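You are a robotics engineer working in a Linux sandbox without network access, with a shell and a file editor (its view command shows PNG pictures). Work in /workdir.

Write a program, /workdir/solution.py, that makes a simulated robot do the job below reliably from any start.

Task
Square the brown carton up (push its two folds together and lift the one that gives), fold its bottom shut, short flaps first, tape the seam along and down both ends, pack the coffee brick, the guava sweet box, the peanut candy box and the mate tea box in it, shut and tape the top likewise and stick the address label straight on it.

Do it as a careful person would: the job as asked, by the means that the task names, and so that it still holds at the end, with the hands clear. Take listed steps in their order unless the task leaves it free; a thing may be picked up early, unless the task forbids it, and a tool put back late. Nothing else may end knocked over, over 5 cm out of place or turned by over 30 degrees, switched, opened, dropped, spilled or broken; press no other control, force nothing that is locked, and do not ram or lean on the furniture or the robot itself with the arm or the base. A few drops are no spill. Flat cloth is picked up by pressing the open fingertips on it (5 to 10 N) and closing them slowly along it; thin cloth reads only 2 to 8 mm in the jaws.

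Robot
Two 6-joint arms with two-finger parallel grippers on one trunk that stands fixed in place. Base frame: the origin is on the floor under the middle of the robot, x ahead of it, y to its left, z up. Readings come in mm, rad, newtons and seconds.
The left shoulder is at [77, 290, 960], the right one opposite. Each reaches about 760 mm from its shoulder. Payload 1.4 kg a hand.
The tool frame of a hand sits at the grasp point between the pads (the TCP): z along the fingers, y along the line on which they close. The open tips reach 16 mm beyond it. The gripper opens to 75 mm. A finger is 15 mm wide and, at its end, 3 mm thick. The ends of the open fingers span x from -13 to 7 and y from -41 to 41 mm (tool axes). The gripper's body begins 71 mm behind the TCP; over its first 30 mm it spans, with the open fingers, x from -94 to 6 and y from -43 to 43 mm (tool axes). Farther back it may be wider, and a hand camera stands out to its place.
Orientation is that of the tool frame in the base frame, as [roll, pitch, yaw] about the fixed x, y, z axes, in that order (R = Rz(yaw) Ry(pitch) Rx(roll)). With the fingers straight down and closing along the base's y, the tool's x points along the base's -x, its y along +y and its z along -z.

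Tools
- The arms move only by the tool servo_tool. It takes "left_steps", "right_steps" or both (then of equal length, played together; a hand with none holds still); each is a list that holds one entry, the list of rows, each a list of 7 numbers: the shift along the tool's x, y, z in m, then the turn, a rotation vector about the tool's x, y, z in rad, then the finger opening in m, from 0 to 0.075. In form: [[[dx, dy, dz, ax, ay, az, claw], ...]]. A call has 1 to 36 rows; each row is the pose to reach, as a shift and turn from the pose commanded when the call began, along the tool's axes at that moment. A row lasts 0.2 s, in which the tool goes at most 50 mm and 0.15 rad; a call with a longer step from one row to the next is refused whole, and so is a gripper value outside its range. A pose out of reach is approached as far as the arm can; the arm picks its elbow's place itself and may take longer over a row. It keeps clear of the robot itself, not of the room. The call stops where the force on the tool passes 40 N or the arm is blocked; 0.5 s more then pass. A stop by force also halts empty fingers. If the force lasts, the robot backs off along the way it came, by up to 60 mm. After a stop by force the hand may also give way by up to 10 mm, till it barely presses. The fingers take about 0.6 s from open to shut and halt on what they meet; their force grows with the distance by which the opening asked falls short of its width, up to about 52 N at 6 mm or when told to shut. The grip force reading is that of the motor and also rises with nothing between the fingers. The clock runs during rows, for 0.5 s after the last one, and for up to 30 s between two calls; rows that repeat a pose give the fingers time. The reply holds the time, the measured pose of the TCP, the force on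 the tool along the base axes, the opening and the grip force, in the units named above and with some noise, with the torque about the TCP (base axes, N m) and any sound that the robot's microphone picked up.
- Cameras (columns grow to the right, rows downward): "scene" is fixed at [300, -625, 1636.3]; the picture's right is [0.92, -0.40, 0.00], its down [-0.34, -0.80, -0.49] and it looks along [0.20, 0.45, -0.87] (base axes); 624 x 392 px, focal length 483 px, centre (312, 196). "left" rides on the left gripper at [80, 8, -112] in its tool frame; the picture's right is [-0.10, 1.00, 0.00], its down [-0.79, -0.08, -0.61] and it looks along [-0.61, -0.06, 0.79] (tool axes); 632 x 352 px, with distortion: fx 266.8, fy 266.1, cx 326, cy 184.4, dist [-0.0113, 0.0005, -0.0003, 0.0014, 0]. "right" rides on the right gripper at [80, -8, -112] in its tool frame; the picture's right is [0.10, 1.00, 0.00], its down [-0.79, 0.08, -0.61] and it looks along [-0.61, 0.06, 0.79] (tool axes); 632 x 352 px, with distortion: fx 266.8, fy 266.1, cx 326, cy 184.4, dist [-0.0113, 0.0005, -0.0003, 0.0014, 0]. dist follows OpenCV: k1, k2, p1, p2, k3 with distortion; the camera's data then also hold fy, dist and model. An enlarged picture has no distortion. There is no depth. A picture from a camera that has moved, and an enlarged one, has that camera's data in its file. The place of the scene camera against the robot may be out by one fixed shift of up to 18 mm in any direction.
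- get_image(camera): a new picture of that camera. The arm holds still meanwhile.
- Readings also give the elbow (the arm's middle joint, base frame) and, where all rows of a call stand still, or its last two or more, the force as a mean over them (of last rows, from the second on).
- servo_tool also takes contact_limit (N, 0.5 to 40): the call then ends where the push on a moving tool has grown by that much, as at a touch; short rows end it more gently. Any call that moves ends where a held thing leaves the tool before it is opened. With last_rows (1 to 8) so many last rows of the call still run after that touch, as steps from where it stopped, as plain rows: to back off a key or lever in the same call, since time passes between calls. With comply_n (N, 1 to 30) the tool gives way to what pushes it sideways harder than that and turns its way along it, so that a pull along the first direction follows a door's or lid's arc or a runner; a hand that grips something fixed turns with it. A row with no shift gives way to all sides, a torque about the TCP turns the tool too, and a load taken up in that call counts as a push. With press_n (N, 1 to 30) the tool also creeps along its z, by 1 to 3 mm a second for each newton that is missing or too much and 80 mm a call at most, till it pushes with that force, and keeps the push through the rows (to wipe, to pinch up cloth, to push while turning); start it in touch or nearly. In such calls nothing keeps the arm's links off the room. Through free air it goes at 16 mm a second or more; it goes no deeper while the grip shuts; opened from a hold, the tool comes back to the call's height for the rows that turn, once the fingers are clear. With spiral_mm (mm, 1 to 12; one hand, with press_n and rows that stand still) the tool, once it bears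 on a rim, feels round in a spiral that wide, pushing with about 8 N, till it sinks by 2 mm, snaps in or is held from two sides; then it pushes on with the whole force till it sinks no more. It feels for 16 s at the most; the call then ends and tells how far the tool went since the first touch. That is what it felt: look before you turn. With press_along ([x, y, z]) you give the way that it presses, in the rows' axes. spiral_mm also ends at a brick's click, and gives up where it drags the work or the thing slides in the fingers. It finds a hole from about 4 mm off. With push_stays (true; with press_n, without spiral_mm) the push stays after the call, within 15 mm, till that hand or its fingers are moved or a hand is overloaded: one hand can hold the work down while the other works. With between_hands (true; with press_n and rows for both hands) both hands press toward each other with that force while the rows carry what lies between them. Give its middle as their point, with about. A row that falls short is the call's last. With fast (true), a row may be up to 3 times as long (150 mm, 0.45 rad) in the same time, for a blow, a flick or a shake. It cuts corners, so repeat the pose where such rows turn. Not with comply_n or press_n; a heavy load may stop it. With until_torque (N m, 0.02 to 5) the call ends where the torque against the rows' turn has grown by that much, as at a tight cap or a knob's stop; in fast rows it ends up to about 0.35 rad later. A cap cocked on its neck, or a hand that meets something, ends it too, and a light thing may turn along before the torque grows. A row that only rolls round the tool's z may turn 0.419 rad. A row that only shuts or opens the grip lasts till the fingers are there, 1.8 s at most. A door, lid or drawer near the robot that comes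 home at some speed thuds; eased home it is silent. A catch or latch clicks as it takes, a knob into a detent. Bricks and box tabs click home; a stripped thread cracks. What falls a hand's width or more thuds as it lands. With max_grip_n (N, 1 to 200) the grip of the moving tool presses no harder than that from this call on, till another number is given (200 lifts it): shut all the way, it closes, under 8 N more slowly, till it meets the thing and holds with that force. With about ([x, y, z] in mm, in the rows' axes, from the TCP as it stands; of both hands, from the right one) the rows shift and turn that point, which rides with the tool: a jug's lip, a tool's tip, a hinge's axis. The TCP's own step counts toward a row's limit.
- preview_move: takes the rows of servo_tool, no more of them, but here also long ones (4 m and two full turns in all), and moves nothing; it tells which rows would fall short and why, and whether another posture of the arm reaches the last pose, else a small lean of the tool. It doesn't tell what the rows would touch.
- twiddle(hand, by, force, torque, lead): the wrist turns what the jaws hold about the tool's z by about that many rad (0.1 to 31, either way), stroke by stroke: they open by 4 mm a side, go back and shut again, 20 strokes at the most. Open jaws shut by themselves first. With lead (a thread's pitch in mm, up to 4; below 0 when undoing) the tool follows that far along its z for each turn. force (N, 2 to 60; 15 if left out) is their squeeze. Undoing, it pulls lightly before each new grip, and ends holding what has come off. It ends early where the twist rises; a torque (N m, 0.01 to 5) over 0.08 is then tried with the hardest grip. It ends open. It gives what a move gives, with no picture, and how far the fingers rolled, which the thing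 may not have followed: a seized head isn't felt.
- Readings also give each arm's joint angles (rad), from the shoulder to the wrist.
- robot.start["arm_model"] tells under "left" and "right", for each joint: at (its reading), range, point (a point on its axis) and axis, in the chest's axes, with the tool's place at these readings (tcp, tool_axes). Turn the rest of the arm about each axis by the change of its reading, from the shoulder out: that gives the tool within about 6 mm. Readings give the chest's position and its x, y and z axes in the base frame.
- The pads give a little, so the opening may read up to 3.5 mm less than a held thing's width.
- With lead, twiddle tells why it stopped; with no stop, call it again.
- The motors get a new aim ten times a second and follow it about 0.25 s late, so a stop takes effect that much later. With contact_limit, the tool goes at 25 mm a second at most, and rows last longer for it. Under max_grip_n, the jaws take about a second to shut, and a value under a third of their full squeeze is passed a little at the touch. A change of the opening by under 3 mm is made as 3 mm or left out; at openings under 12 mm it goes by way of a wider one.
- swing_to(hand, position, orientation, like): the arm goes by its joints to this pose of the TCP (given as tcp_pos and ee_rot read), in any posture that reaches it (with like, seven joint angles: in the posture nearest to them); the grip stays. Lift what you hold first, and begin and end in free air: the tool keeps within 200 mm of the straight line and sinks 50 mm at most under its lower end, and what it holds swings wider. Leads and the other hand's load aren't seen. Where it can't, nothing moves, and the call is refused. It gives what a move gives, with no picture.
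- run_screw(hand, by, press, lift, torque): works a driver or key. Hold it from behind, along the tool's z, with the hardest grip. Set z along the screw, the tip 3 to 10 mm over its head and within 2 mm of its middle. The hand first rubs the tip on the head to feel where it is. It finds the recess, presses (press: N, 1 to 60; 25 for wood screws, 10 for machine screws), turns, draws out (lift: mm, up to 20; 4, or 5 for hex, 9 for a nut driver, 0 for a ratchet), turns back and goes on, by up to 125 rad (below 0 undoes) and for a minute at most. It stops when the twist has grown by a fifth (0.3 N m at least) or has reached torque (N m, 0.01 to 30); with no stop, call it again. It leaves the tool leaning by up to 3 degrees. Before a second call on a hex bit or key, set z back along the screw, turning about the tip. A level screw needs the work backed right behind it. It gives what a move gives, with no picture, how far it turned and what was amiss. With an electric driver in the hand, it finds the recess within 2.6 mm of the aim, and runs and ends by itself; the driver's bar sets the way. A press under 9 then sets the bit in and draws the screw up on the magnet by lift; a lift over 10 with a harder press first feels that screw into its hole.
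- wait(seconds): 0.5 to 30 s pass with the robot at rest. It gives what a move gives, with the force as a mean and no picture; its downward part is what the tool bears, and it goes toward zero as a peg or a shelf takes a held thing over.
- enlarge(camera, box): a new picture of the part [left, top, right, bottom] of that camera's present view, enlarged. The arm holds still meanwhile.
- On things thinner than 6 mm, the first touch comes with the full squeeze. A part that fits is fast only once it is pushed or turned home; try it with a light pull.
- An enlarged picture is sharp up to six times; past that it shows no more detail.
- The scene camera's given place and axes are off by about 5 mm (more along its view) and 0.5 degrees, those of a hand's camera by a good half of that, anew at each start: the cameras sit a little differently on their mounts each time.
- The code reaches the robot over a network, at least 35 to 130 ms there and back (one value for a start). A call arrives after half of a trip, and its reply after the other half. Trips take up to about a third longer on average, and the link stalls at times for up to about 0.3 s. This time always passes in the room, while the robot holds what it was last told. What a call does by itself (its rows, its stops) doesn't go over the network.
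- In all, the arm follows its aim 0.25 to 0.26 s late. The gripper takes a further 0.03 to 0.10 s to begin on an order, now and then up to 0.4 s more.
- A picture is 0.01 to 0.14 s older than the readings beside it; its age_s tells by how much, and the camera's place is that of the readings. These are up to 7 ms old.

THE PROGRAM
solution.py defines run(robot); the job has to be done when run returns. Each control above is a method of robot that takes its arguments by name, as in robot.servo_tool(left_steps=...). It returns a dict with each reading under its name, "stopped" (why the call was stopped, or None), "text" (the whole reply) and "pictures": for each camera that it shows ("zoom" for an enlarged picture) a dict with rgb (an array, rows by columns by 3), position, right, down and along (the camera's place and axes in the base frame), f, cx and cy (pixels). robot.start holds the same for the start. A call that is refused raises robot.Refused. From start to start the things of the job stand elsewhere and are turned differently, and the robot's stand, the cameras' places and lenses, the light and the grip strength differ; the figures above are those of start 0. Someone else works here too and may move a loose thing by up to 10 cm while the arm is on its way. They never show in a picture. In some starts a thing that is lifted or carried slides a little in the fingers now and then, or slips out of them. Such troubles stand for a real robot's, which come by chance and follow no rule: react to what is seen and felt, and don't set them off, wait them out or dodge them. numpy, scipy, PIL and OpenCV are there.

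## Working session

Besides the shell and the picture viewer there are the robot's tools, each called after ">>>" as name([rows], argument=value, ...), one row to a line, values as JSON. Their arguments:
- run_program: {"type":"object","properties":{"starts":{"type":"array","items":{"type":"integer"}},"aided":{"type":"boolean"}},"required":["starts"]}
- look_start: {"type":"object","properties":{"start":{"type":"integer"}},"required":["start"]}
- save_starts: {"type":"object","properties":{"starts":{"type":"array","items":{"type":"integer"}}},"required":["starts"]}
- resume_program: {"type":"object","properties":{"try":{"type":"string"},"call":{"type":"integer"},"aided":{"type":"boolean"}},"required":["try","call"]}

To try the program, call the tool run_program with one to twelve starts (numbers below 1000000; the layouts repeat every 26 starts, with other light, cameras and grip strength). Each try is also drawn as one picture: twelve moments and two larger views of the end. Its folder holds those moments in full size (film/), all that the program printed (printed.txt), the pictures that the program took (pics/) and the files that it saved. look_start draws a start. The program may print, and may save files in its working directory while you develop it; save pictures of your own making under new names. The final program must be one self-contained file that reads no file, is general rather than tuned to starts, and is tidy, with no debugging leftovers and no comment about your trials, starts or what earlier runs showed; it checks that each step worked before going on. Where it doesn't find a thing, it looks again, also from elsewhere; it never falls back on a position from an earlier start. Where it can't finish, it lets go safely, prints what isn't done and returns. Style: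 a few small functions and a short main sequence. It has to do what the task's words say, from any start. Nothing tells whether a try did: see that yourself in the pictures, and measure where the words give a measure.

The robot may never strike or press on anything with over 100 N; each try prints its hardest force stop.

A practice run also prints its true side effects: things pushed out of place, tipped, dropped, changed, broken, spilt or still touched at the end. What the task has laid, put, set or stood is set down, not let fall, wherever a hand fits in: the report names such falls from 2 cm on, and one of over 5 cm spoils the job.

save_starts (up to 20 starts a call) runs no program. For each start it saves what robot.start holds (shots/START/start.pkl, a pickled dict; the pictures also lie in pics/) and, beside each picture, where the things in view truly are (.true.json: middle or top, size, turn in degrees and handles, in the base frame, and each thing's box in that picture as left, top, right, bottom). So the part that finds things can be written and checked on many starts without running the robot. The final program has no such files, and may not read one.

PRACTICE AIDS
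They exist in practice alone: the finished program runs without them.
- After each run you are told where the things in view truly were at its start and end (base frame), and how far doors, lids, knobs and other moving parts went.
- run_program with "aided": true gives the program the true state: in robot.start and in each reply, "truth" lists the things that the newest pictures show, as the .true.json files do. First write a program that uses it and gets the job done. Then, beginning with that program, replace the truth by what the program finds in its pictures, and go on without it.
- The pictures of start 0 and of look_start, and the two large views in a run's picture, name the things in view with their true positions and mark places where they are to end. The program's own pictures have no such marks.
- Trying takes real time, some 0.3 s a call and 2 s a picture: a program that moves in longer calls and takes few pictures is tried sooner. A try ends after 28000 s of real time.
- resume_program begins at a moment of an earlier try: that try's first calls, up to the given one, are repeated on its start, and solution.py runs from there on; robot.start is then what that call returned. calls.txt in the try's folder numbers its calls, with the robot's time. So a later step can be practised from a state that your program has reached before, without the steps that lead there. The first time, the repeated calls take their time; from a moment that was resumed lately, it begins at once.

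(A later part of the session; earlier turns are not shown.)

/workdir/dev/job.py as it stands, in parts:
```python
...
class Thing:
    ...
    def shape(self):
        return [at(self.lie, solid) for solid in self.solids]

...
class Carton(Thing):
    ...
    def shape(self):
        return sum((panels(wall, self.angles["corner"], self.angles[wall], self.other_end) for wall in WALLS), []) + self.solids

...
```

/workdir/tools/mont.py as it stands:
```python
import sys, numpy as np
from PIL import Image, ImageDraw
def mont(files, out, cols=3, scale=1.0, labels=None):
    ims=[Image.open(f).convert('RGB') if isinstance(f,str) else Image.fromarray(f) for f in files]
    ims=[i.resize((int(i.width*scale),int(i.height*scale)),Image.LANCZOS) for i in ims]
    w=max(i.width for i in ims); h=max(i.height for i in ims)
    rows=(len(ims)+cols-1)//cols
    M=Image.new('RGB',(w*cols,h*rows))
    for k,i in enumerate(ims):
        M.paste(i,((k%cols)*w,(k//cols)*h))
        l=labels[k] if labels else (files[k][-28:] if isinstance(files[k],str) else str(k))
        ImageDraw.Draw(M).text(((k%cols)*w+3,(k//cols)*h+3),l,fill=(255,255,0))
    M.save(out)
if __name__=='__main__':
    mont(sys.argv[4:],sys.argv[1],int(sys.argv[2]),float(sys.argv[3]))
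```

View /workdir/runs/129_start176/film.png

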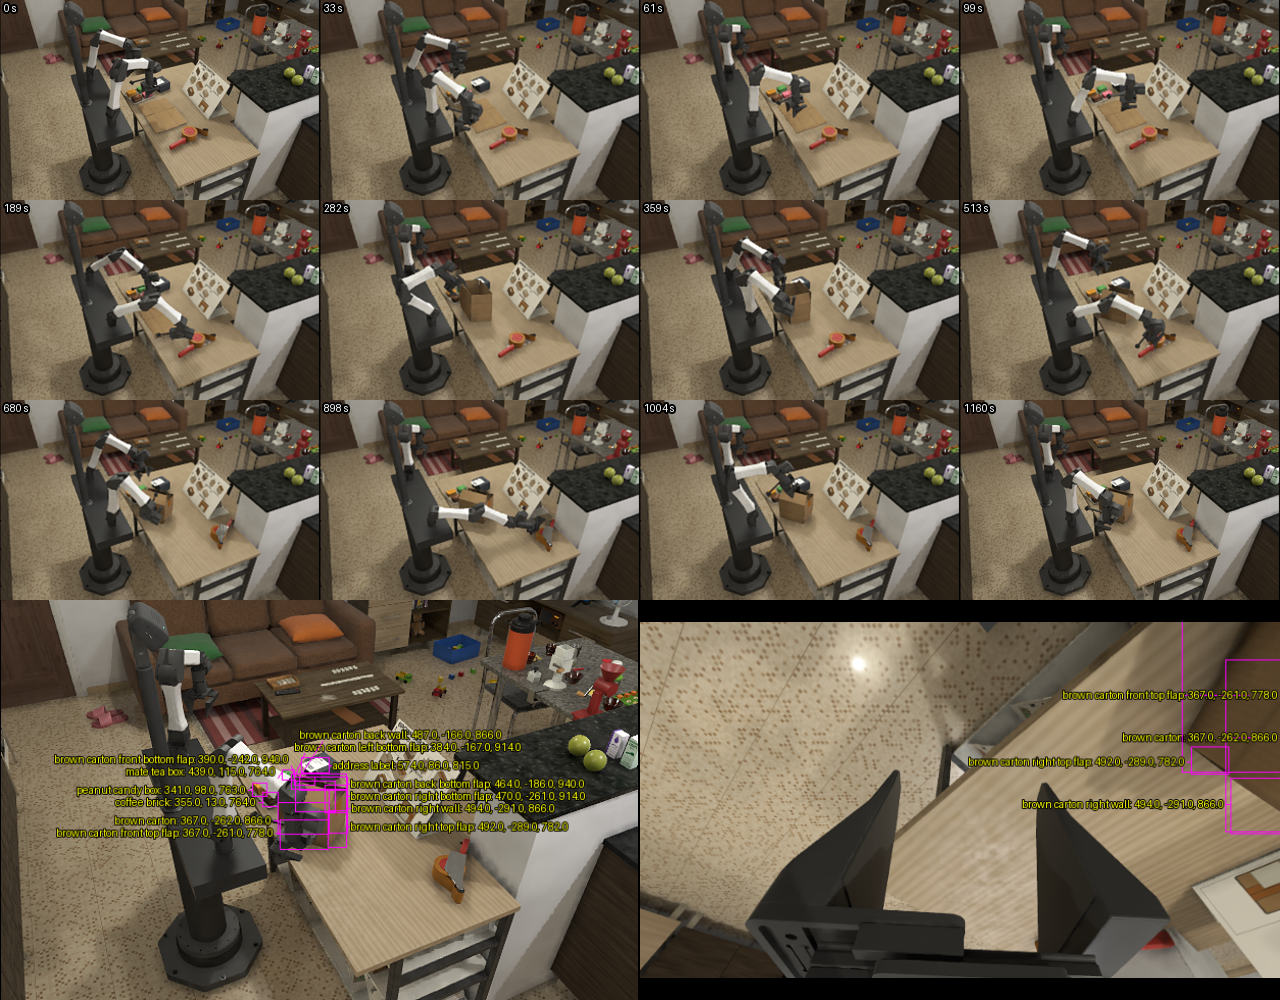

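```bash
cd /workdir && cat src/i_handle.py; grep -n -i "gun" src/f_things.py src/g_find.py src/h_job.py src/z_main.py
```

```text
# ---------------------------------------------------------------- taking and putting

ASKEW = 10  # degrees by which a grip may lean and still hold
HANDLE = vec(-50, -17, 27)  # where the gun is gripped: mostly ahead to move it, reversed to tape with it
AHEAD, REVERSED = pose(HANDLE, aim(0, 36)), pose(HANDLE, aim(180, -15))


def persist(job, thing, done, act, tries=4):
    """Acts, and looks at what came of it, till the thing is as it should be."""
    for _ in range(tries):
        if done():
            return
        try:
            act()
        except Missed as miss:
            recover(job, miss, thing)
        job.look(thing)
    if not done():
        raise Trouble(f"the {thing.name} didn't come right in {tries} tries")


def recover(job, miss, but=None):
    print(f"Once more, as {miss}.")
    withdraw(job)
    if miss.thing:
        miss.thing.upset = True
        if miss.thing is not but:
            job.look(miss.thing)


def withdraw(job):
    """Lowers what the hands carry till it rests, opens them and draws them back."""
    for hand in (hand for hand in SIDE if not near_to(job.goal[hand], parked(hand), 20, 10)):
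        if hand in job.held:
            height = job.held[hand][0].corners()[:, 2].min() - TABLE
            job.let_go(hand)
            job.shift(hand, -height * Z, contact_limit=8)
        job.go(hand, job.read(hand), min(job.width(hand) + 16, 75), hold=3)
        job.go(hand, job.raised(hand, job.goal[hand] @ pose(-35 * Z), 45), speed=80)


def take(job, hand, thing, grip, jaw, widths, squeeze=200, way_in=55 * Z):
    """Takes a loose thing by a grip that is given in its frame; the fingers have to halt between two widths."""
    first = thing.frame
    for _ in range(3):
        seen = thing.frame
        job.travel(hand, job.leant(hand, pose(way_in) @ seen @ grip, 3), jaw)
        if near_to(first, job.last_missed, 12, 8):  # it was found there again, so the view from here is poor
            break
        if not job.glance(thing, [hand]) or not near_to(first, thing.frame, 30, 12):
            job.last_missed = first
            raise Missed(f"the {thing.name} is no longer where it was", thing)
        if near_to(seen, thing.frame, 12, 8):
            break
    tool, job.last_missed = job.leant(hand, thing.frame @ grip, 4, ASKEW), np.eye(4)
    job.go(hand, job.leant(hand, pose(0.7 * way_in) @ tool, 3), speed=60)
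    job.settle(hand)
    there = job.go(hand, tool, contact_limit=12) and near_to(job.read(hand), tool, 16, 10)
    if not there or not widths[0] < job.grip(hand, 0, max_grip_n=squeeze) < widths[1]:
        raise Missed(f"the fingers didn't get hold of the {thing.name}", thing)
    off = inv(job.read(hand)) @ thing.frame @ grip
    thing.frame = job.read(hand) @ pose(off[:3, 3] * (1, 0, 1), spun(rotvec(off) * Y)) @ inv(grip)
    job.hold(hand, thing)


def put_down(job, hand, frame, jaw, above=30):
    tool = job.leant(hand, job.carrying(hand, frame), 0, ASKEW)
    job.travel(hand, job.leant(hand, pose(above * Z) @ tool, 0, 2 * ASKEW))
    job.settle(hand)
    job.go(hand, pose(4 * Z) @ tool, speed=60)
    job.let_go(hand)
    job.go(hand, tool, speed=20)
    job.grip(hand, jaw)
    job.go(hand, job.raised(hand, tool, 60) if tool[2, 2] < -0.5 else tool @ pose(-90 * Z))


def nearest_corner(job, name):
    """The least x and y of a thing."""
    return job.things[name].corners().min(0)[:2]


def room_at_gun(job, frame, grip, up=30):
    return min(job.room("right", pose(z * Z) @ frame @ grip) for z in (0, up))


def on_edge(gun):
    return abs(gun.lie[2, 2]) < 0.5


def handle(gun):
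    """The spot to grip; on its back, the gun's steel plate is in the way of the usual one."""
    return at(gun.lie, HANDLE - (27 if gun.lie[2, 2] < -0.5 else 0) * X)


def take_gun(job, grip, up):
    thickness = 52 if on_edge(job.gun) else 23
    take(job, "right", job.gun, grip, min(thickness + 37, 75), (thickness - 7, thickness + 7))
    job.go("right", job.leant("right", pose(up * Z) @ job.goal["right"], 2, ASKEW), speed=90)


def draw_gun_near(job):
    """Drags the gun by a slanting grip from where it can't be lifted."""
    grips = [job.gun.frame @ pose(handle(job.gun) + 8 * Z, aim(toward)) for toward in (0, 180)]
    tool = best((job.leant("right", grip, 4) for grip in grips), lambda tool: job.room("right", tool), 4)
    job.travel("right", job.raised("right", tool, 60), 70)
    job.go("right", tool, speed=50)
    job.grip("right", 0, max_grip_n=20)
    pull = 80 * unit((shoulder("right") - tool[:3, 3]) * (1, 0.5, 0))
    pull[0] = max(pull[0], nearest_corner(job, "tray")[0] + 60 - job.gun.frame[0, 3])  # well on the table
    job.shift("right", pull, speed=60)
    job.grip("right", 70)
    job.go("right", job.raised("right", job.goal["right"], 60))


def gun_grips(job):
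    """On the handle; or, if the gun stands on its edge, across the roll and clear of what sticks up."""
    gun = job.gun
    if not on_edge(gun):
        return [pose(handle(gun), aim(*how)) for how in ((0, 16), (0, 26), (0, 36), (0, 44), (180, -15), (180, 5), (180, 22))]
    obstacles = cKDTree(skin(gun.parts()[2:4] + job.carton.parts()))
    grips = [pose(at(gun.lie, ROLL), aim(*how)) @ pose(-42 * Z) for how in product((0, 180), (0, 20, -20, 40, -40))]
    gaps = [gap(job.body("right", gun.frame @ grip, 75), obstacles) for grip in grips]
    return [grip for grip, clear in zip(grips, gaps) if clear >= min(12, max(gaps))]


def carry_gun(job, places):
    """Sets the gun in the first of some places that one grip allows, or else draws it near."""
    def room(how):
        return min(room_at_gun(job, frame, how[1]) for frame in (job.gun.frame, how[0]))

    place, grip = best(list(product(places, gun_grips(job))), room, 3)
    if room((place, grip)) < 0:
        draw_gun_near(job)
    else:
        take_gun(job, grip, 30)
        put_down(job, "right", place, 60 if place[2, 2] > 0.9 else 75)


def right_gun(job):
    """Sees to it that the gun lies cap up; after a fall it is rolled back, by a quarter turn at a time."""
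    gun = job.gun

    def act():
        way = -1 if gun.lie[2, 1] > 0.5 else 1
        rolled = gun.resting(rot(X, 71 * way) @ gun.lie[:3, :3] @ rot(Z, -13)) @ inv(gun.lie)
        carry_gun(job, [flat(520, -570, TABLE + 2, yaw - 90 * way) @ rolled for yaw in (-30, -10, -50, 10, -70)])
        gun.upset = True

    persist(job, gun, lambda: gun.lie[2, 2] > 0.5, act, 12)


def move_gun(job, place):
    """Sets the gun in a place; by stages, if the wrist can't turn it so far at once."""
    def act():
        right_gun(job)
        stages = [blend(job.gun.frame, place, share) for share in (1, 0.7, 0.4, 0.2)]
        carry_gun(job, [pose(place[:3, 3], stage) for stage in stages] + stages)

    persist(job, job.gun, lambda: near_to(job.gun.frame @ job.gun.lie, place, 16, 8), act, 12)
src/f_things.py:7:ROLL, ROLLER = vec(33, 8, 29), vec(141, -50, 29)  # in the tape gun's frame
src/f_things.py:141:def make_gun():
src/f_things.py:147:    return Thing("tape gun", solids, "yellow red red black mirror yellow yellow", 5.0, falls=[(turn, TABLE) for turn in turns])
src/f_things.py:157:    things = [Carton(), make_gun(), Thing("label", [block((-50, 50), (-35, 35), (0, 0.3))], "white", floor=None),
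src/h_job.py:21:        self.carton, self.gun, self.label = (self.things[name] for name in ("carton", "tape gun", "label"))
src/z_main.py:8:    job.overview, job.clutter, job.gun_home = views[0], clutter(job, points), job.gun.frame
src/z_main.py:16:def put_gun_back(job):
src/z_main.py:17:    move_gun(job, job.gun_home)
src/z_main.py:22:         ("tape its top", tape), ("put the tape gun back", put_gun_back), ("stick the label on", label_carton))
```

```bash
cd /workdir && awk 'NR>=195 && NR<=290' runs/129_start176/calls.txt | cut -c1-170; cat tools/see.py | head -60; ls runs/129_start176/film
```

```text
195 445.6 s servo_tool
196 448.4 s servo_tool
197 449.6 s servo_tool
198 450.6 s servo_tool
199 457.4 s servo_tool
200 461.8 s servo_tool
201 465.4 s servo_tool
202 465.5 s get_image
203 465.6 s get_image
204 465.7 s enlarge
205 474.5 s servo_tool
206 475.9 s servo_tool
207 477.2 s servo_tool
208 481.7 s servo_tool
209 484.3 s servo_tool
210 486.5 s servo_tool
211 487.7 s servo_tool
212 488.7 s servo_tool
213 490.5 s servo_tool
214 494.3 s servo_tool
215 502.6 s servo_tool
216 503.4 s servo_tool
217 503.5 s get_image
218 503.6 s get_image
219 503.8 s enlarge
220 513.1 s servo_tool
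221 513.2 s get_image
222 513.3 s enlarge
223 515.1 s servo_tool
224 517.3 s servo_tool
225 518.9 s servo_tool
226 519.9 s servo_tool
227 521.9 s servo_tool
228 523.1 s servo_tool
229 523.9 s servo_tool
230 525.1 s servo_tool
231 526.1 s servo_tool
232 530.7 s servo_tool
233 533.1 s servo_tool
234 533.2 s get_image
235 533.3 s enlarge
236 536.1 s servo_tool
237 542.3 s servo_tool
238 544.0 s servo_tool
239 545.6 s servo_tool
240 550.0 s servo_tool
241 557.5 s servo_tool
242 557.5 s get_image
243 557.7 s enlarge
244 562.7 s servo_tool
245 562.8 s get_image
246 562.9 s enlarge
247 564.6 s servo_tool
248 566.8 s servo_tool
249 568.0 s servo_tool
250 569.0 s servo_tool
251 575.4 s servo_tool
252 576.8 s servo_tool
253 577.8 s servo_tool
254 580.7 s servo_tool
255 582.3 s servo_tool
256 583.9 s servo_tool
257 586.9 s servo_tool
258 587.7 s swing_to
259 589.5 s servo_tool
260 591.2 s servo_tool
261 592.0 s swing_to
262 593.4 s servo_tool
263 594.8 s servo_tool
264 601.3 s servo_tool
265 604.7 s servo_tool
266 609.2 s servo_tool
267 609.3 s get_image
268 609.4 s enlarge
269 617.6 s servo_tool
270 617.7 s get_image
271 617.8 s enlarge
272 632.6 s servo_tool
273 634.4 s servo_tool
274 634.5 s get_image
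275 634.6 s enlarge
276 641.3 s get_image
277 641.4 s get_image
278 641.5 s get_image
279 659.5 s servo_tool
280 660.3 s servo_tool
281 660.4 s get_image
282 660.5 s enlarge
283 672.1 s servo_tool
284 680.3 s servo_tool
285 681.3 s servo_tool
286 681.4 s get_image
287 681.5 s get_image
288 681.6 s enlarge
289 686.2 s servo_tool
290 690.3 s servo_tool
"""see.py RUNDIR COLS SCALE look[:view,view]... -> view/m.png"""
import sys; sys.path.insert(0,'/workdir/dev'); sys.path.insert(0,'/workdir/tools')
from shim import *
from mont import mont
def load(d,k):
    L=pickle.load(open(f'{d}/look{int(k):03d}.pkl','rb')); L['views']=[unpack_view(v) for v in L['views']]; return L
if __name__=='__main__':
    ims=[];lab=[]
    for a in sys.argv[4:]:
        k,_,w=a.partition(':'); V=load(sys.argv[1],k)['views']
        for i in (map(int,w.split(',')) if w else range(len(V))):
            im=V[i].rgb; f=min(632/im.shape[1],400/im.shape[0]); ims.append(cv2.resize(im,None,fx=f,fy=f,interpolation=cv2.INTER_AREA)); lab.append(f'L{k} {V[i].camera}')
    mont(ims,'/workdir/view/m.png',int(sys.argv[2]),float(sys.argv[3]),lab)
00_0s.png
01_33s.png
02_61s.png
03_99s.png
04_189s.png
05_282s.png
06_359s.png
07_513s.png
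08_680s.png
09_898s.png
10_1004s.png
11_1160s.png
```

```bash
cd /workdir && ls runs/129_start176/pics | grep png | awk -F_ '$1>=200' | tr '\n' ' '; cat tools/mont.py; cat > tools/pm.py <<'EOF'
"""pm.py RUNDIR COLS SCALE n n n -> view/m.png"""
import sys,glob,cv2,numpy as np; sys.path.insert(0,'/workdir/tools')
from mont import mont
from PIL import Image
ims=[];lab=[]
for n in sys.argv[4:]:
    for f in sorted(glob.glob(f'{sys.argv[1]}/pics/{int(n):03d}_*.png')):
        im=np.array(Image.open(f).convert('RGB')); k=min(632/im.shape[1],400/im.shape[0]); ims.append(cv2.resize(im,None,fx=k,fy=k,interpolation=cv2.INTER_AREA)); lab.append(f.split('/')[-1][:-4])
mont(ims,'/workdir/view/m.png',int(sys.argv[2]),float(sys.argv[3]),lab)
EOF
python3 tools/pm.py runs/129_start176 4 0.62 203 204 217 218 219 221 222 234 235 242 243 245 246 267 268 270
```

```text
203_left.png 204_right.png 205_zoom.png 217_left.png 218_right.png 219_zoom.png 237_left.png 238_right.png 239_zoom.png 253_left.png 254_right.png 255_zoom.png 258_right.png 259_zoom.png 271_right.png 272_zoom.png 280_right.png 281_zoom.png 283_right.png 284_zoom.png 307_right.png 308_zoom.png 310_right.png 311_zoom.png 314_right.png 315_zoom.png 316_left.png 318_right.png 319_scene.png 322_right.png 323_zoom.png 328_left.png 329_right.png 330_zoom.png 346_right.png 347_zoom.png 358_right.png 359_zoom.png 373_right.png 374_zoom.png 387_right.png 388_zoom.png 399_right.png 400_zoom.png 414_right.png 415_zoom.png 426_right.png 427_zoom.png 437_right.png 438_zoom.png 452_right.png 453_zoom.png 464_right.png 465_zoom.png 475_right.png 476_zoom.png 487_right.png 488_zoom.png import sys, numpy as np
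from PIL import Image, ImageDraw
def mont(files, out, cols=3, scale=1.0, labels=None):
    ims=[Image.open(f).convert('RGB') if isinstance(f,str) else Image.fromarray(f) for f in files]
    ims=[i.resize((int(i.width*scale),int(i.height*scale)),Image.LANCZOS) for i in ims]
    w=max(i.width for i in ims); h=max(i.height for i in ims)
    rows=(len(ims)+cols-1)//cols
    M=Image.new('RGB',(w*cols,h*rows))
    for k,i in enumerate(ims):
        M.paste(i,((k%cols)*w,(k//cols)*h))
        l=labels[k] if labels else (files[k][-28:] if isinstance(files[k],str) else str(k))
        ImageDraw.Draw(M).text(((k%cols)*w+3,(k//cols)*h+3),l,fill=(255,255,0))
    M.save(out)
if __name__=='__main__':
    mont(sys.argv[4:],sys.argv[1],int(sys.argv[2]),float(sys.argv[3]))
```

View /workdir/view/m.png

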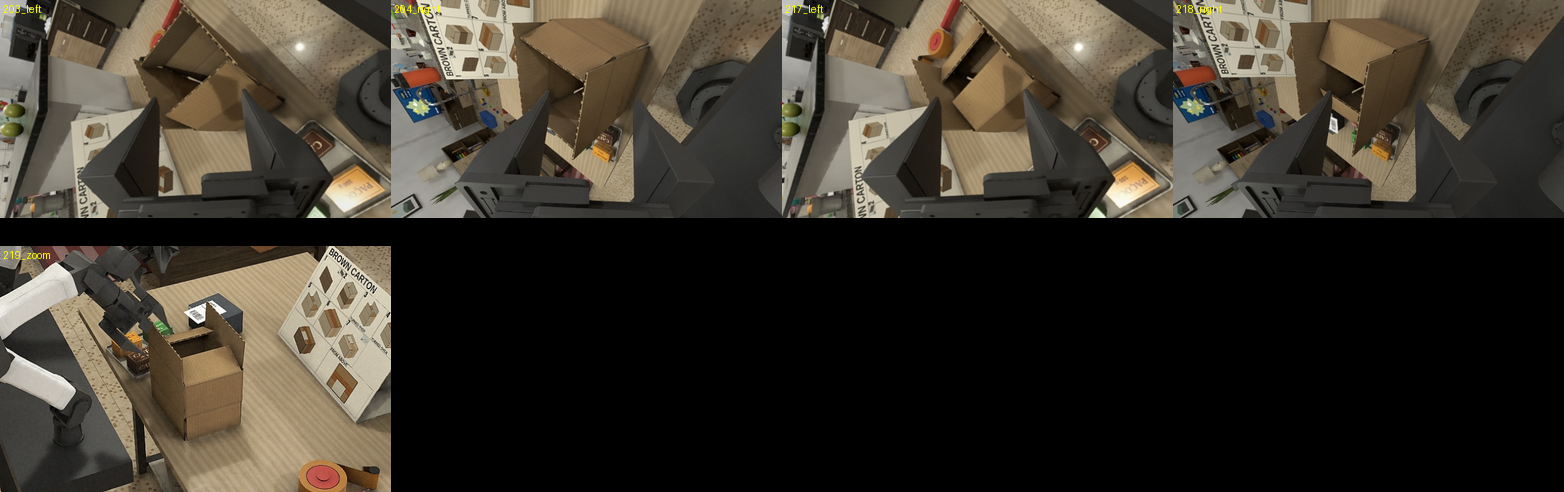

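```bash
cd /workdir && python3 tools/pm.py runs/129_start176 4 0.62 280 281 283 284 307 308 310 311 314 315 322 323 346 347 358 359 373 374 487 488
```

```text
(no output)
```

View /workdir/view/m.png

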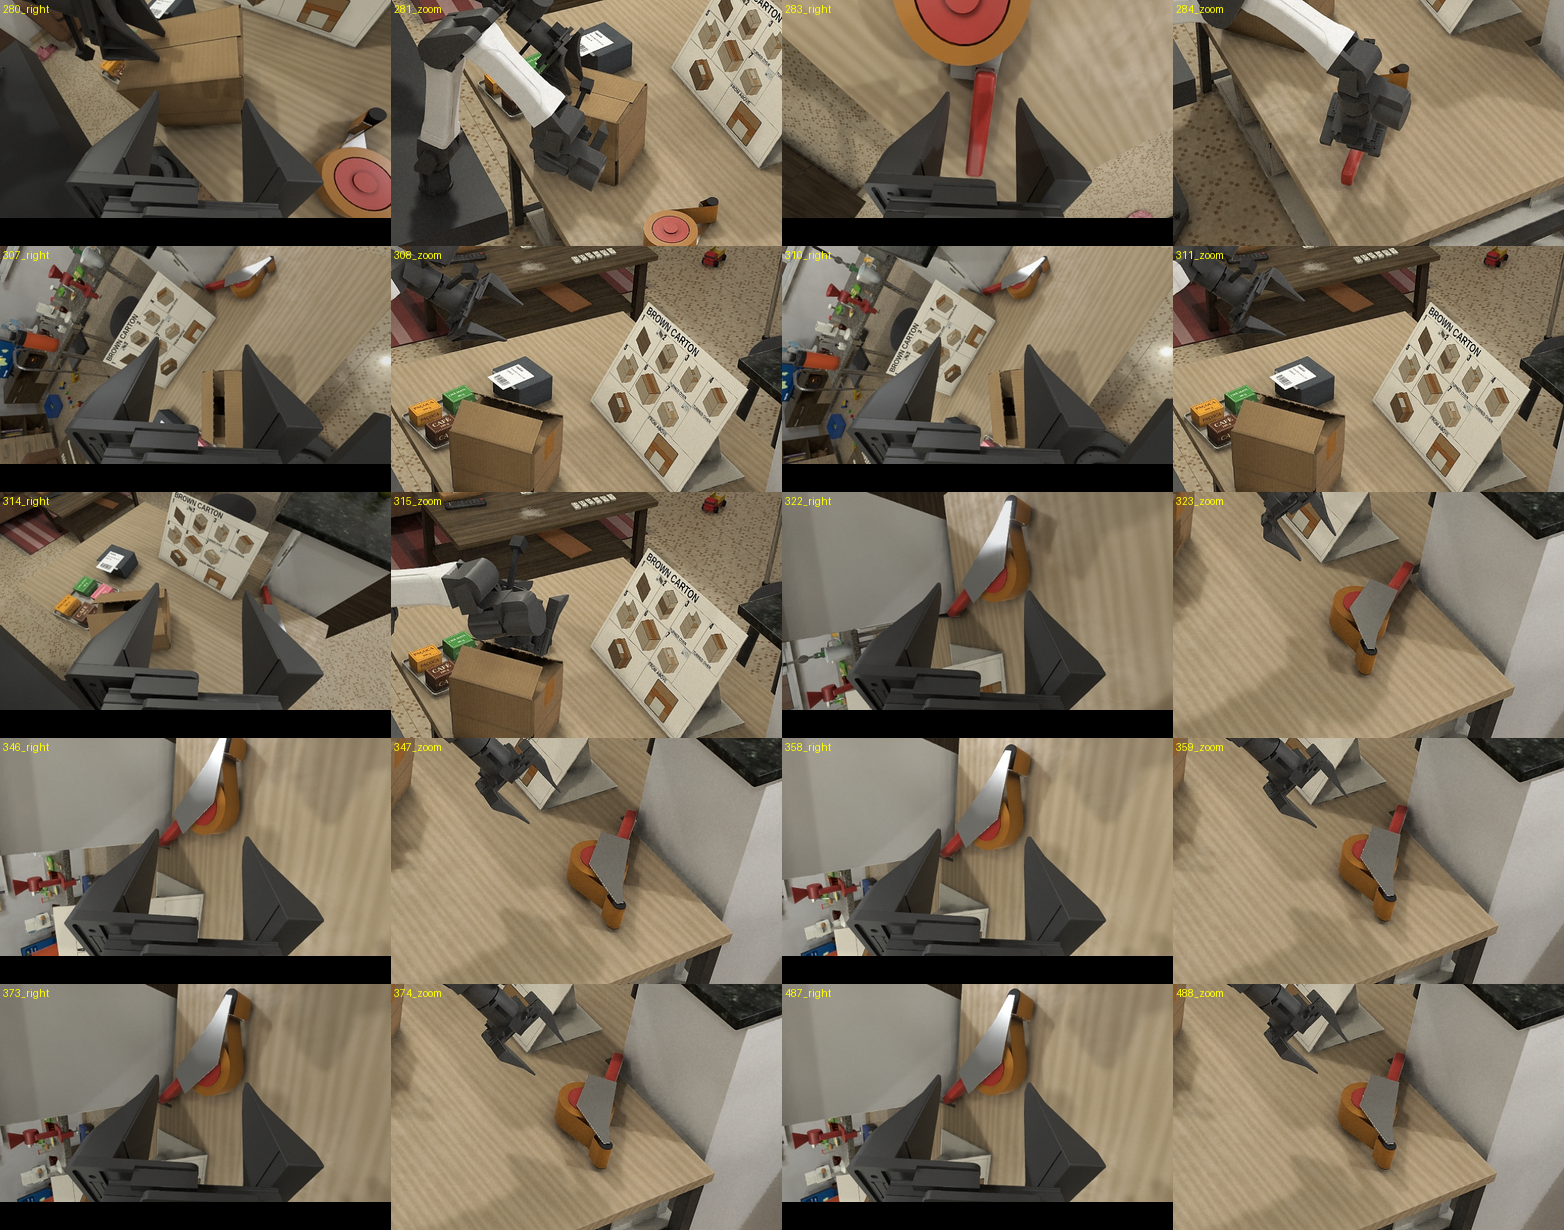

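```bash
cd /workdir && sed -n 1,150p src/f_things.py
```

```text
# ---------------------------------------------------------------- the things

BOARD, FLAP = 3.5, 76.0
WALLS = ("near", "right", "far", "left")
GOODS = {"coffee brick": (75, 48, 40), "guava sweet box": (75, 50, 34), "peanut candy box": (72, 46, 38),
         "mate tea box": (70, 50, 40)}
ROLL, ROLLER = vec(33, 8, 29), vec(141, -50, 29)  # in the tape gun's frame
CARRIES = {"tray": GOODS, "feeder": ["label"]}
FEEDER = 75  # its height
TRAY_FLOOR = TABLE + 3.5


class Thing:
    """Solids in a frame whose origin lies in the middle of their underside."""

    at_first = pose((0, 0, TABLE + FEEDER))  # about how it lies when the job begins, once it has come to rest

    def __init__(self, name, solids, paints, weight=0.0, floor=TABLE, falls=()):
        self.name, self.solids, self.paints, self.weight, self.floor = name, solids, paints.split(), weight, floor
        self.frame, self.angles, self.seen = None, {}, None
        self.lie, self.falls, self.upset = np.eye(4), falls, False  # once upset, it may lie so turned, on these floors

    def shape(self):
        return [at(self.lie, solid) for solid in self.solids]

    def height(self):
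        return max(solid[..., 2].max() for solid in self.shape())

    def resting(self, turn):
        """How it lies in its frame when it is so turned."""
        corners = np.vstack([np.vstack(solid) for solid in self.solids]) @ turn.T
        return pose(-(corners.min(0) + corners.max(0) * (1, 1, 0)) / (2, 2, 1), turn)

    def parts(self, frame=None):
        return [at(self.frame if frame is None else frame, solid) for solid in self.shape()]

    def corners(self):
        return at(self.frame, np.vstack([solid.reshape(-1, 3) for solid in self.shape()]))

    def middle(self):
        corners = self.corners()
        return (corners.min(0) + corners.max(0)) / 2

    def yaw(self):
        return heading(self.frame[:3, 0])

    def seated(self, frame):
        return flat(*frame[:2, 3], self.floor or frame[2, 3], heading(frame[:3, 0]))

    def like(self, frame, **angles):
        """A copy that has come to rest from this frame."""
        twin = copy(self)
        twin.angles = self.angles | angles
        twin.frame = twin.seated(frame)
        return twin

    def turned(self, degrees):
        return self.like(pose(self.frame[:3, 3], rot(Z, degrees) @ self.frame[:3, :3]))

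    def ranges(self):
        """The least and the most of each angle that is free."""
        return {}

    def turns(self):
        return range(0, 360, 30) if len(self.shape()) > 1 else range(-60, 91, 30)

    def stances(self):
        """How it may lie if a step has gone wrong."""
        if not (self.upset and self.falls):
            return [self, self.seen] if self.seen else []
        twins = [copy(self) for _ in self.falls]
        for twin, (turn, floor) in zip(twins, self.falls):
            twin.lie, twin.floor = self.resting(turn), floor
        return [twin.like(self.frame) for twin in twins]


def hinge(wall, corner):
    """The frame at the upper edge of a carton's wall, inside: x along it, y inward."""
    ways = [200 * X, 150 * rot(Z, corner) @ X]
    ways += [-way for way in ways]
    k = WALLS.index(wall)
    return pose(ways[k - 1] / 2 + (47 if k % 2 else 50.5) * Z, axes(Z, ways[k]))


@lru_cache(maxsize=1000)
def panels(wall, corner, upper, lower):
    """A wall and its two flaps, at these angles."""
    half, free = (100, 100) if wall in ("near", "far") else (75, 71.5)
    frame, flap = hinge(wall, corner), block((-free, free), (-BOARD, 0), (0, FLAP))
    high = 2 * frame[2, 3]
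    return [at(frame, block((-half, half), (-BOARD, 0), (-high, 0))), at(frame @ pose(turn=rot(X, -upper)), flap),
            at(frame @ pose(-high * Z, rot(Y, 180) @ rot(X, -lower)), flap)]


class Carton(Thing):
    """Its frame lies amid the walls: x from left to right, z toward the end whose flaps are worked on."""

    at_first = pose(turn=rot(Z, -90) @ rot(X, 90))

    def __init__(self):
        super().__init__("carton", [], "card", 0.6)
        self.angles = dict.fromkeys(WALLS, 0.0) | {"corner": 2.0}  # of these flaps, and between the walls
        self.other_end = 0.0  # the angle of the other flaps

    def hinge(self, wall):
        return hinge(wall, self.angles["corner"])

    def flap(self, wall, angle=None):
        """The frame of a flap on the table: z from its hinge to its edge."""
        return self.frame @ self.hinge(wall) @ pose(turn=rot(X, -(self.angles[wall] if angle is None else angle)))

    def shape(self):
        return sum((panels(wall, self.angles["corner"], self.angles[wall], self.other_end) for wall in WALLS), []) + self.solids

    def folded(self, *walls):
        return min(self.angles[wall] for wall in walls)

    def stands(self):
        return self.frame[2, 2] > 0.7

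    def seated(self, frame):
        return self.placed(*frame[:2, 3], heading(frame[:3, 0]), 0 if frame[2, 2] > 0.7 else 90)

    def ranges(self):
        corner = {"corner": (45 if self.stands() else 2, 110)} if self.other_end < 45 else {}
        return corner | dict.fromkeys(("near", "far", "left", "right"), (-30, 90)) if self.stands() else corner or {"far": (-50, 40)}

    def turns(self):
        return range(0, 360, 30) if self.angles["corner"] < 50 else range(-60, 91, 30)

    def stances(self):
        loose = self.seen and self.other_end < 45 and not self.stands()
        return super().stances() + [self.like(self.frame, corner=corner) for corner in (2, 18, 36, 56, 80) if loose]

    def placed(self, x, y, yaw, pitch=0.0, up=0.0):
        """Its frame on the table, or up above it; with a pitch of 90 it lies, its open end to the robot."""
        turn = rot(Z, yaw) @ rot(X, pitch)
        return pose((x, y, TABLE + up - min((solid @ turn[2]).min() for solid in self.shape())), turn)


def make_gun():
    """Roll, cap, handle, roller, steel plate, and the tape on its way to the roller and round it."""
    solids = [drum(*ROLL[:2], 55, (4, 54)), drum(*ROLL[:2], 37.5, (3, 55)), block((-152, -25), (-28, -6), (13, 45)),
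              drum(*ROLLER[:2], 12.5, (4, 54)), prism([(-41, -40), (150, -55), (67, 22), (-41, 17)], (0, 1.5)),
              prism([(73, 44), (149, -42), (150, -41), (74, 45)], (5, 53)), drum(*ROLLER[:2], 13, (6, 52))]
    turns = [np.eye(3), rot(Y, -4) @ rot(X, 180)] + [rot(X, roll) @ rot(Z, dip) for roll, dip in ((90, 6.7), (-90, -21.5), (-90, 48.5))]
    return Thing("tape gun", solids, "yellow red red black mirror yellow yellow", 5.0, falls=[(turn, TABLE) for turn in turns])


def make_box(name, paint):
```

```bash
cd /workdir && cat dev/runner.py; sed -n 13,140p dev/shim.py; cat runs/129_start176/pics/323_zoom.json
```

```text
import sys; sys.path.insert(0,'/workdir/dev')
from shim import *
OPT.update(truth=False,gun=False)
def run(robot): runner(robot, range(0,10))
job.print=lambda *a:(log('PRINT',*a),print(*a))
class Box(job.Thing): pass
job.Box=Box; NEW=make_things()
def _set(s,d):
    s.__dict__.update(d)
    if 'lie' not in d: s.lie=np.eye(4); s.upset=d.get('fell',False)
    s.falls=NEW[s.name].falls
    if s.name=='tape gun': s.solids,s.paints=NEW[s.name].solids,NEW[s.name].paints
job.Thing.__setstate__=_set
def I(v): return '('+','.join('%d'%round(x) for x in np.ravel(v))+')'
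def corners(xs,ys,zs): return np.array([(x,y,z) for x in xs for y in ys for z in zs],float)
NAMES={'tape gun':'red tape gun','tray':'pantry tray','feeder':'label feeder','label':'address label'}
def true_state(thing,T):
    """frame (and angles) of a thing by the truth; None if it isn't listed"""
    if thing.name=='carton':
        if 'brown carton' not in T: return None
        c=T['brown carton']; t=c['tilt']; w=T['right wall']['now'] if 'right wall' in T else thing.angles['corner']; flip=thing.other_end>45
        now=lambda k,d:T[k]['now'] if k in T else d
        up=T['front bottom flap']['pivot'][2]>c['centre'][2] if 'front bottom flap' in T else not flip
        pitch=90-(t if up else -t)+(180 if flip else 0)
        R=rot(Z,c['yaw'])@rot(X,pitch); r=np.radians(w); k=-1 if flip else 1
        A=dict(zip(WALLS,('back','right','front','left') if flip else ('front','right','back','left')))
        A={a:now(b+(' top flap' if flip else ' bottom flap'),thing.angles[a]) for a,b in A.items()}; A['corner']=180-w if flip else w
        return pose(vec(*c['centre'])+R@vec(75*np.cos(r),k*(1.75+75*np.sin(r)),0),R),A
    t=T.get(NAMES.get(thing.name,thing.name))
    if t is None: return None
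    if thing.name=='tape gun' and t['tilt']>45:
        c=vec(*t['centre']); d=c-t['handles'][0]; f=flat(0,0,TABLE,heading(d)-heading(thing.lie[:3,:3]@(94,17,0)))
        return pose((c-at(f@thing.lie,(0,0,29)))*(1,1,0))@f,None
    yaw=t['yaw']+(90 if thing.name in('label','feeder') else 0)
    if thing.name=='label' and t['centre'][2]>830 and thing.frame is not None: yaw=thing.yaw()+wrap(yaw-thing.yaw(),180)
    return flat(*t['centre'][:2],t['centre'][2]-t['size'][2]/2,yaw),None
def tell(thing,st=None):
    f,A=st or (thing.frame,getattr(thing,'angles',None))
    return f'{thing.name.split()[0]}{"" if thing.lie[2,2]>.9 else " LIE"+I(thing.lie[2,:3])} {I(f[:3,3])} y{heading(f[:3,0]):.0f} t{np.degrees(np.arccos(np.clip(f[2,2],-1,1))):.0f}'+(' '+' '.join(f'{k[0]}{v:.0f}' for k,v in A.items()) if A else '')
def pack_view(v):
    v=copy(v); v.rgb=cv2.imencode('.png',v.rgb)[1]; v.free=cv2.imencode('.png',v.free)[1]; return v
def unpack_view(v):
    v=copy(v); v.rgb=cv2.imdecode(v.rgb,-1); v.free=cv2.imdecode(v.free,-1); return v
real_fit,real_find,real_best=job.fit,job.find_things,job.best_fit; Q=[]
def dev_best(e,*a):
    r=real_best(e,*a); Q.append((e.name,r[0],r[1])); return r
job.best_fit=dev_best
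def errors(t,st):
    per=180 if t.name in GOODS or t.name in('tray','label') else 90 if t.name=='feeder' else 360
    f,A=st; return (t.frame-f)[:3,3],wrap(t.yaw()-heading(f[:3,0]),per),{k:t.angles[k]-A[k] for k in A or {}}
def off_text(t,st):
    if st is None: return ' (no truth)'
    d,y,A=errors(t,st); tilt=np.degrees(np.arccos(np.clip(st[0][:3,2]@t.frame[:3,2],-1,1)))
    return ' e'+I(d)+f' y{y:.0f}'*int(abs(y)>2.5)+f' TILT{tilt:.0f}'*int(tilt>6+abs(y))+''.join(f' {k[0]}{v:+.0f}' for k,v in A.items() if abs(v)>(3.5 if k=='corner' else 7))
def dev_find(g,V):
    Q.clear(); t=time.time(); ok=real_find(g,V)
    pickle.dump(dict(views=[pack_view(v) for v in V],truth=g.truth,points=g.points),open('survey.pkl','wb'))
    log('found',*[n[:3]+'/'.join('%d'%(100*q) for m,q,_ in Q if m==n)+(off_text(t_,true_state(t_,g.truth)) if g.truth else I(t_.frame[:2,3])) if t_.seen else n+' NO' for n,t_ in g.things.items()],'%.0fs'%(time.time()-t))
    return ok
real_cal=job.calibrate
def dev_cal(g,V): g.points=real_cal(g,V); return g.points
job.find_things,job.calibrate=dev_find,dev_cal
def dev_fit(thing,views,others,*a,**k):
    g=G[0]
    if DRY: return True
    T={k:t for k,t in g.truth.items() if t['n']>=g.n-len(views)+1}; st=true_state(thing,T); g.k+=1; prior=tell(thing)
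    if OPT['keep']: pickle.dump(dict(thing=thing,others=others,views=[pack_view(v) for v in views],true=st,truth=T,where=g.where(3),n=g.n,args=(a,k),hands={h:(g.read(h),g.width(h)) for h in SIDE}),open(f'look{g.k:03d}.pkl','wb'))
    if OPT['truth']:
        ok=st is not None
        if ok:
            thing.frame=st[0]
            if st[1]: thing.angles.update(st[1])
            thing.seen=copy(thing)
        log(f'[{g.n} t={g.now["time_s"]:.0f}] L{g.k}',g.where(2),tell(thing) if ok else 'NOT SEEN','| was',prior.split(' y')[0].split()[-1])
    else:
        t=time.time(); ok=real_fit(thing,views,others,*a,**k)
        log(f'[{g.n} t={g.now["time_s"]:.0f}] L{g.k}',g.where(2),(tell(thing)+(off_text(thing,st) if g.truth else '')) if ok else 'NOT SEEN '+(tell(thing,st) if st else thing.name),'q%d'%(100*Q[-1][1]))
    return ok
job.fit=dev_fit
class Dev(job.Job):
    def __init__(s,robot,ck=None):
        s.n=0; s.k=0; s.truth={}; s.mem={}; G[0]=s
        if ck: s.__dict__.update(pickle.load(open(ck,'rb'))); s.robot=robot; s.now=robot.start
        else: super().__init__(robot)
        s.take(robot.start)
    def take(s,r):
        for t in r.get('truth',[]) or []: s.truth[t['name'].replace('brown carton ','')]=dict(t,n=s.n)
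    def call(s,name,**a):
        r=super().call(name,**a); s.n+=1; s.take(r); s.sounds=getattr(s,'sounds',[])+r.get('heard','').replace(',',' ').split()
        for line in r['text'].split('\n'):
            if name not in('get_image','enlarge') and line and not re.match(r"(stops so far|heard: (rip|snap)|time_s|left_|right_|chest|(left|right) joints allow)",line): log('  #',s.n,s.where(),line[:170])
        return r
    def play(s,ways,jaws=None,hold=0,**o):
        for h,w in ways.items():
            m=[s.room(h,T) for T in w]
            if min(m)<(OPT.get('room',3) if DRY else -0.5):
                q=s.motors_for(h,w[int(np.argmin(m))]); log('!! reach',s.where(),h,'%.0f'%min(m),'joint',1+np.minimum(q-LOWEST,HIGHEST-q).argmin(),'row',int(np.argmin(m)),'/',len(m))
        if DRY: s.near(ways,jaws or {})
        s.sounds=[]
        try: return super().play(ways,jaws,hold,**o)
        finally:
            heard=''.join(w[0] for w in s.sounds)
            if not DRY:
                t=f'{s.n} t{s.now["time_s"]:.0f} {s.where(1)}'
                for h,w in ways.items(): r=s.read(h); t+=f' |{h[0]} {I(at(r,TIP))} e{I(at(r,TIP)-at(w[-1],TIP))} F{I(s.force(h))} w{s.width(h):.0f}'
                if 'right' in s.held and s.held['right'][0] is s.gun and s.gun.frame[2,3]>850: t+=s.roller(OPT.get('gun') and s.first_press())
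                with open('trace.txt','a') as f: print(t,heard,s.moved(),file=f)
    def moved(s):
        out=''
        for t in s.things.values():
            try: st=true_state(t,s.truth)
            except Exception: st=None
            if st is None: continue
            old=s.mem.get(t.name)
            if old is None or not near_to(old[0],st[0],4,3) or st[1] and max(abs(old[1][k]-v) for k,v in st[1].items())>5:
                s.mem[t.name]=st
                if old is not None: out+=' *'+tell(t,st)
        return out
    def first_press(s):
        f=sys._getframe()
        while f and f.f_code.co_name!='roll': f=f.f_back
        return f and f.f_locals['number']==0 and f.f_locals['more']==0
    def roller(s,box=None):
        t=f' roller {I(at(inv(seam(s.carton))@s.gun.frame,ROLLER))}'
        if box:
            V=s.scene_photos(s.gun); pickle.dump(dict(thing=s.gun,others=[s.carton],views=[pack_view(v) for v in V],truth=s.truth,true=None,where='roll'),open(f'gun{s.n:04d}.pkl','wb'))
            if s.truth['red tape gun']['n']<s.n: return t
            G_=s.truth['red tape gun']; st=true_state(s.carton,s.truth); L=inv(st[0]@flat(0,0,54,180))
            c=at(L,G_['centre']); d=unit(c-at(L,G_['handles'][0])); y=unit(np.cross(Y,d)); x,y=[np.cos(.179)*d-np.sin(.179)*y,np.sin(.179)*d+np.cos(.179)*y]
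            t+=f' true {I(c+141*x-50*y)} lean {np.degrees(np.arctan2(x[0],-x[2])):.0f} ax {I(57*(L@s.gun.frame)[[0,2],2])} cart {I(at(inv(seam(s.carton)),st[0][:3,3])[:2])} {heading(st[0][:3,0])-s.carton.yaw():.0f}'
        return t
    def where(s,k=2): return '>'.join(f.name+(f':{f.lineno}' if i==k-1 else '') for i,f in enumerate([f for f in traceback.extract_stack() if f.filename.endswith('job.py') and f.name not in ('play','move','go','shift','grip','swing','settle','persist','call','glance','look','travel','<lambda>','run','act','roll','hover','gun_at')][-k:]))
{"position": [-223.5, -1668.6, 2134.1], "right": [0.9097, -0.4153, 0.0], "down": [-0.2574, -0.5639, -0.7847], "along": [0.3259, 0.7138, -0.6199], "f": 1611.4, "cx": -45.6, "cy": 0.0, "age_s": 0.111}
```

```bash
cd /workdir && cat src/h_job.py src/z_main.py
```

```text
# ---------------------------------------------------------------- the robot among the things

STAND = skin([block((60, 135), (-450, 450), (860, 885)), block((140, 160), (-450, 450), (740, 862))], 14)
SIGHT = unit(vec(-0.42, 0, 0.9))  # where a hand's camera sees best, in the tool's axes


class Missed(Trouble):
    """A grip or a push that failed, and may be tried again once the thing has been found anew."""

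    def __init__(self, text, thing=None):
        super().__init__(text)
        self.thing = thing


class Job(Rig):
    """The rig, with what it knows of the things on the table."""

    def __init__(self, robot):
        super().__init__(robot)
        self.things, self.clutter, self.held = make_things(), np.zeros((0, 3)), {}
        self.carton, self.gun, self.label = (self.things[name] for name in ("carton", "tape gun", "label"))
        self.last_missed = np.eye(4)  # where a thing was not seen from close by

    def play(self, ways, jaws=None, hold=0, **options):
        done = super().play(ways, jaws, hold, **options)
        for hand, (thing, grip) in list(self.held.items()):
            thing.frame = self.read(hand) @ grip
            if hand in ways and not done and "left the tool" in self.now["text"]:
                self.let_go(hand)
                raise Missed(f"the {thing.name} slipped out of the fingers", thing)
        return done

    def hold(self, hand, thing):
        self.held[hand] = (thing, inv(self.read(hand)) @ thing.frame)
        self.weight[hand] = (thing.weight, at(inv(self.read(hand)), thing.middle()))

    def let_go(self, hand):
        self.held.pop(hand, None)
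        self.weight[hand] = (0, TIP)

    def carrying(self, hand, frame):
        """The tool's pose for the held thing to lie in this frame."""
        return frame @ inv(self.held[hand][1])

    def body(self, hand, tool, jaw=None):
        """Points all over an arm and its load."""
        parts = arm_skin(hand, 5 * round((self.jaw[hand] if jaw is None else jaw) / 5))
        if hand in self.held:
            thing, grip = self.held[hand]
            parts = parts + [(6, skin(thing.parts(grip), 15))]
        return np.vstack(arm_at(hand, tool, parts))

    def clouds(self, *but):
        """Points all over each thing and arm but these."""
        loads = [thing for thing, _ in self.held.values()]
        things = [thing for thing in self.things.values() if thing not in (*but, *loads) and thing.frame is not None]
        arms = [self.body(hand, self.read(hand)) for hand in SIDE if hand not in but]
        return [STAND, self.clutter, *arms, *(skin(thing.parts()) for thing in things)]

    def obstacles(self, *but):
        return cKDTree(np.vstack(self.clouds(*but)))

    def ease(self, hand, tools, obstacles, jaw=None, enough=10.0):
        """The least of the joints' room (degrees) and half the gap to obstacles (mm) at these poses."""
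        least = min(enough, *(self.room(hand, tool) for tool in tools))
        return min(least, *(gap(self.body(hand, tool, jaw), obstacles) / 2 - 2 for tool in tools)) if least > 0 else least

    def raised(self, hand, tool, by):
        return self.leant(hand, pose(by * Z) @ tool)

    def route(self, hand, tool, jaw):
        """The stops of a way to a pose that is clear of things; only near its ends may it be as tight as they are."""
        clouds, widest, start = self.clouds(hand), max(self.jaw[hand], jaw or 0), self.goal[hand]
        obstacles, owners = cKDTree(np.vstack(clouds)), np.repeat(range(len(clouds) + 1), [*map(len, clouds), 1])
        ample = 34 if hand in self.held else 22

        def gaps(place, opening):
            """To each obstacle, and to the table."""
            body = self.body(hand, place, opening)
            distances, nearest = obstacles.query(body, distance_upper_bound=40)
            least = np.r_[np.full(len(clouds), 40), body[:, 2].min() - TABLE + 5]
            np.minimum.at(least, owners[nearest], distances)
            return least

        def needed(place):
            return np.min([least + np.interp(apart(place, end)[0], (70, 130), (0, 1)) * (ample - least) for end, least in ends], 0)

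        @lru_cache(maxsize=None)
        def leg(a, b):
            opening = self.jaw[hand] if a == 0 and b > 1 else widest
            return np.min([gaps(place, opening) - needed(place) for place in self.joint_way(hand, stops[a], stops[b], 2.5)])

        ends = [(end, np.minimum(0.9 * gaps(end, widest) - 2, ample)) for end in (start, tool)]
        stops = [start, tool, tip_at((330, 340 * SIDE[hand], 1050), aim(0, 35))]
        stops += [self.raised(hand, end @ pose(-back * Z), up) for end in (start, tool) for back, up in ((0, 70), (70, 30), (30, 160))]
        choices = [[()] + [(k,) for k in group if self.room(hand, stops[k]) > 2] for group in ((2,), (3, 4, 5), (6, 7, 8))]
        routes = [(0, *first, *middle, *last, 1) for middle, first, last in product(*choices)]
        routes.sort(key=lambda route: len(route) + max(stops[k][2, 3] for k in route) / 60)
        route = best(routes, lambda route: min(map(leg, route, route[1:])), 0)
        return [stops[k] for k in route[1:]]

    def travel(self, hand, tool, jaw=None):
        """Goes to a pose through free air."""
        for _ in range(3):
            *stops, _ = self.route(hand, tool, jaw)
            if all(self.swing(hand, stop, jaw if k else None) for k, stop in enumerate(stops)):
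                if self.swing(hand, tool, jaw, hold=2) and near_to(fk(hand, self.motors(hand)), self.sent[hand], 60, 15):
                    return
            self.forget(hand)
            self.go(hand, self.raised(hand, self.goal[hand], 40), speed=60)
        raise Missed(f"the {hand} arm was stopped on its way")

    def park(self, *hands):
        for hand in hands:
            if apart(self.goal[hand], parked(hand))[0] > 20:
                self.travel(hand, parked(hand), 75)

    def watching(self, hand, thing, turn=0):
        """A pose from which a hand's camera has a good view of a thing."""
        s, middle, obstacles, screens = SIDE[hand], thing.middle(), self.obstacles(hand), self.obstacles(*SIDE, thing)
        distance = 210 + max(norm(part - middle).max() for part in thing.parts())
        sights = [-rot(Z, s * (way + turn)) @ rot(Y, -steep) @ X for way, steep in product((115, 135, 95, 155, 180), (50, 65, 80))]
        clear = [sight for sight in sights if gap(middle - np.outer(range(45, 200, 8), sight), screens) > 12]
        tools = (tip_at(middle - distance * sight, axes(sight, rot(sight, spin) @ Z) @ axes(SIGHT, X).T, self.bracket[hand][:3, 3])
                 for sight, spin in product(clear or sights, range(0, 360, 30)))
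        return best(tools, lambda tool: self.ease(hand, [tool], obstacles, 75, 15), 15)

    def glance(self, thing, hands=SIDE):
        """Finds a thing anew from where the cameras are."""
        views = [self.photo(hand) for hand in hands] + self.scene_photos(thing)
        return fit(thing, views, self.all_but(thing))

    def all_but(self, thing):
        return [other for other in self.things.values() if other is not thing]

    def scene_photos(self, thing):
        spots = self.overview.pixels(np.vstack([np.vstack(part) for part in thing.parts()]))
        size = self.overview.free.shape[::-1]
        low, high = np.clip([spots.min(0) - 35, spots.max(0) + 35], 0, size).astype(int).tolist()
        return [self.photo("scene", low + high)] if min(np.subtract(high, low)) > 60 else []

    def look(self, thing, hands=None):
        """Finds a thing anew, with the hands drawn back to see it; if need be from elsewhere, and all over the table."""
        if not hands:
            hands = SIDE if thing is self.carton else ["left" if thing.frame[1, 3] > -150 else "right"]
            self.park(*(hand for hand in SIDE if hand not in hands))
        for turn in (0, 30, -30, 15, -15, 0):
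            expected = thing.frame
            for hand in hands:
                self.travel(hand, self.watching(hand, thing, turn), 75)
            found = self.glance(thing, hands)
            if found and apart(expected, thing.frame)[0] < 60:
                thing.upset = False
                return
            if not found and turn < 0:
                views, thing.upset = [self.photo(camera) for camera in self.mount], True
                discover(thing, likely_spots(thing, views, []), views, self.all_but(thing))
        raise Trouble(f"the {thing.name} can't be found")


def gap(points, obstacles):
    return min(obstacles.query(points, distance_upper_bound=40)[0].min(), 40)


def best(choices, score, enough=np.inf):
    """The first choice whose score is enough, or else the one with the highest."""
    scored = []
    for choice in choices:
        scored.append((score(choice), choice))
        if scored[-1][0] >= enough:
            break
    return max(scored, key=lambda pair: pair[0])[1]
# ---------------------------------------------------------------- the job

def get_ready(job):
    views = survey(job)
    points = calibrate(job, views)
    if not find_things(job, views) and not find_things(job, survey(job, aside=50)):
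        raise Trouble("some things can't be found: " + ", ".join(name for name, thing in job.things.items() if not thing.seen))
    job.overview, job.clutter, job.gun_home = views[0], clutter(job, points), job.gun.frame


def shut_bottom(job):
    set_upright(job)
    fold_flaps(job)


def put_gun_back(job):
    move_gun(job, job.gun_home)


STEPS = (("find the things", get_ready), ("square the carton up", square_up), ("fold its bottom shut", shut_bottom),
         ("tape its bottom", tape), ("turn it over", turn_over), ("pack the goods", pack), ("fold its top shut", fold_flaps),
         ("tape its top", tape), ("put the tape gun back", put_gun_back), ("stick the label on", label_carton))


def run(robot):
    job = Job(robot)
    for number, (_, step) in enumerate(STEPS):
        try:
            step(job)
        except Exception as trouble:
            print(f"Stopped, as {trouble}. Not done:", ", ".join(words for words, _ in STEPS[number:]))
            with suppress(Trouble, robot.Refused):
                withdraw(job)
            break
    for hand in SIDE:
        with suppress(Trouble, robot.Refused):
            job.park(hand)
```

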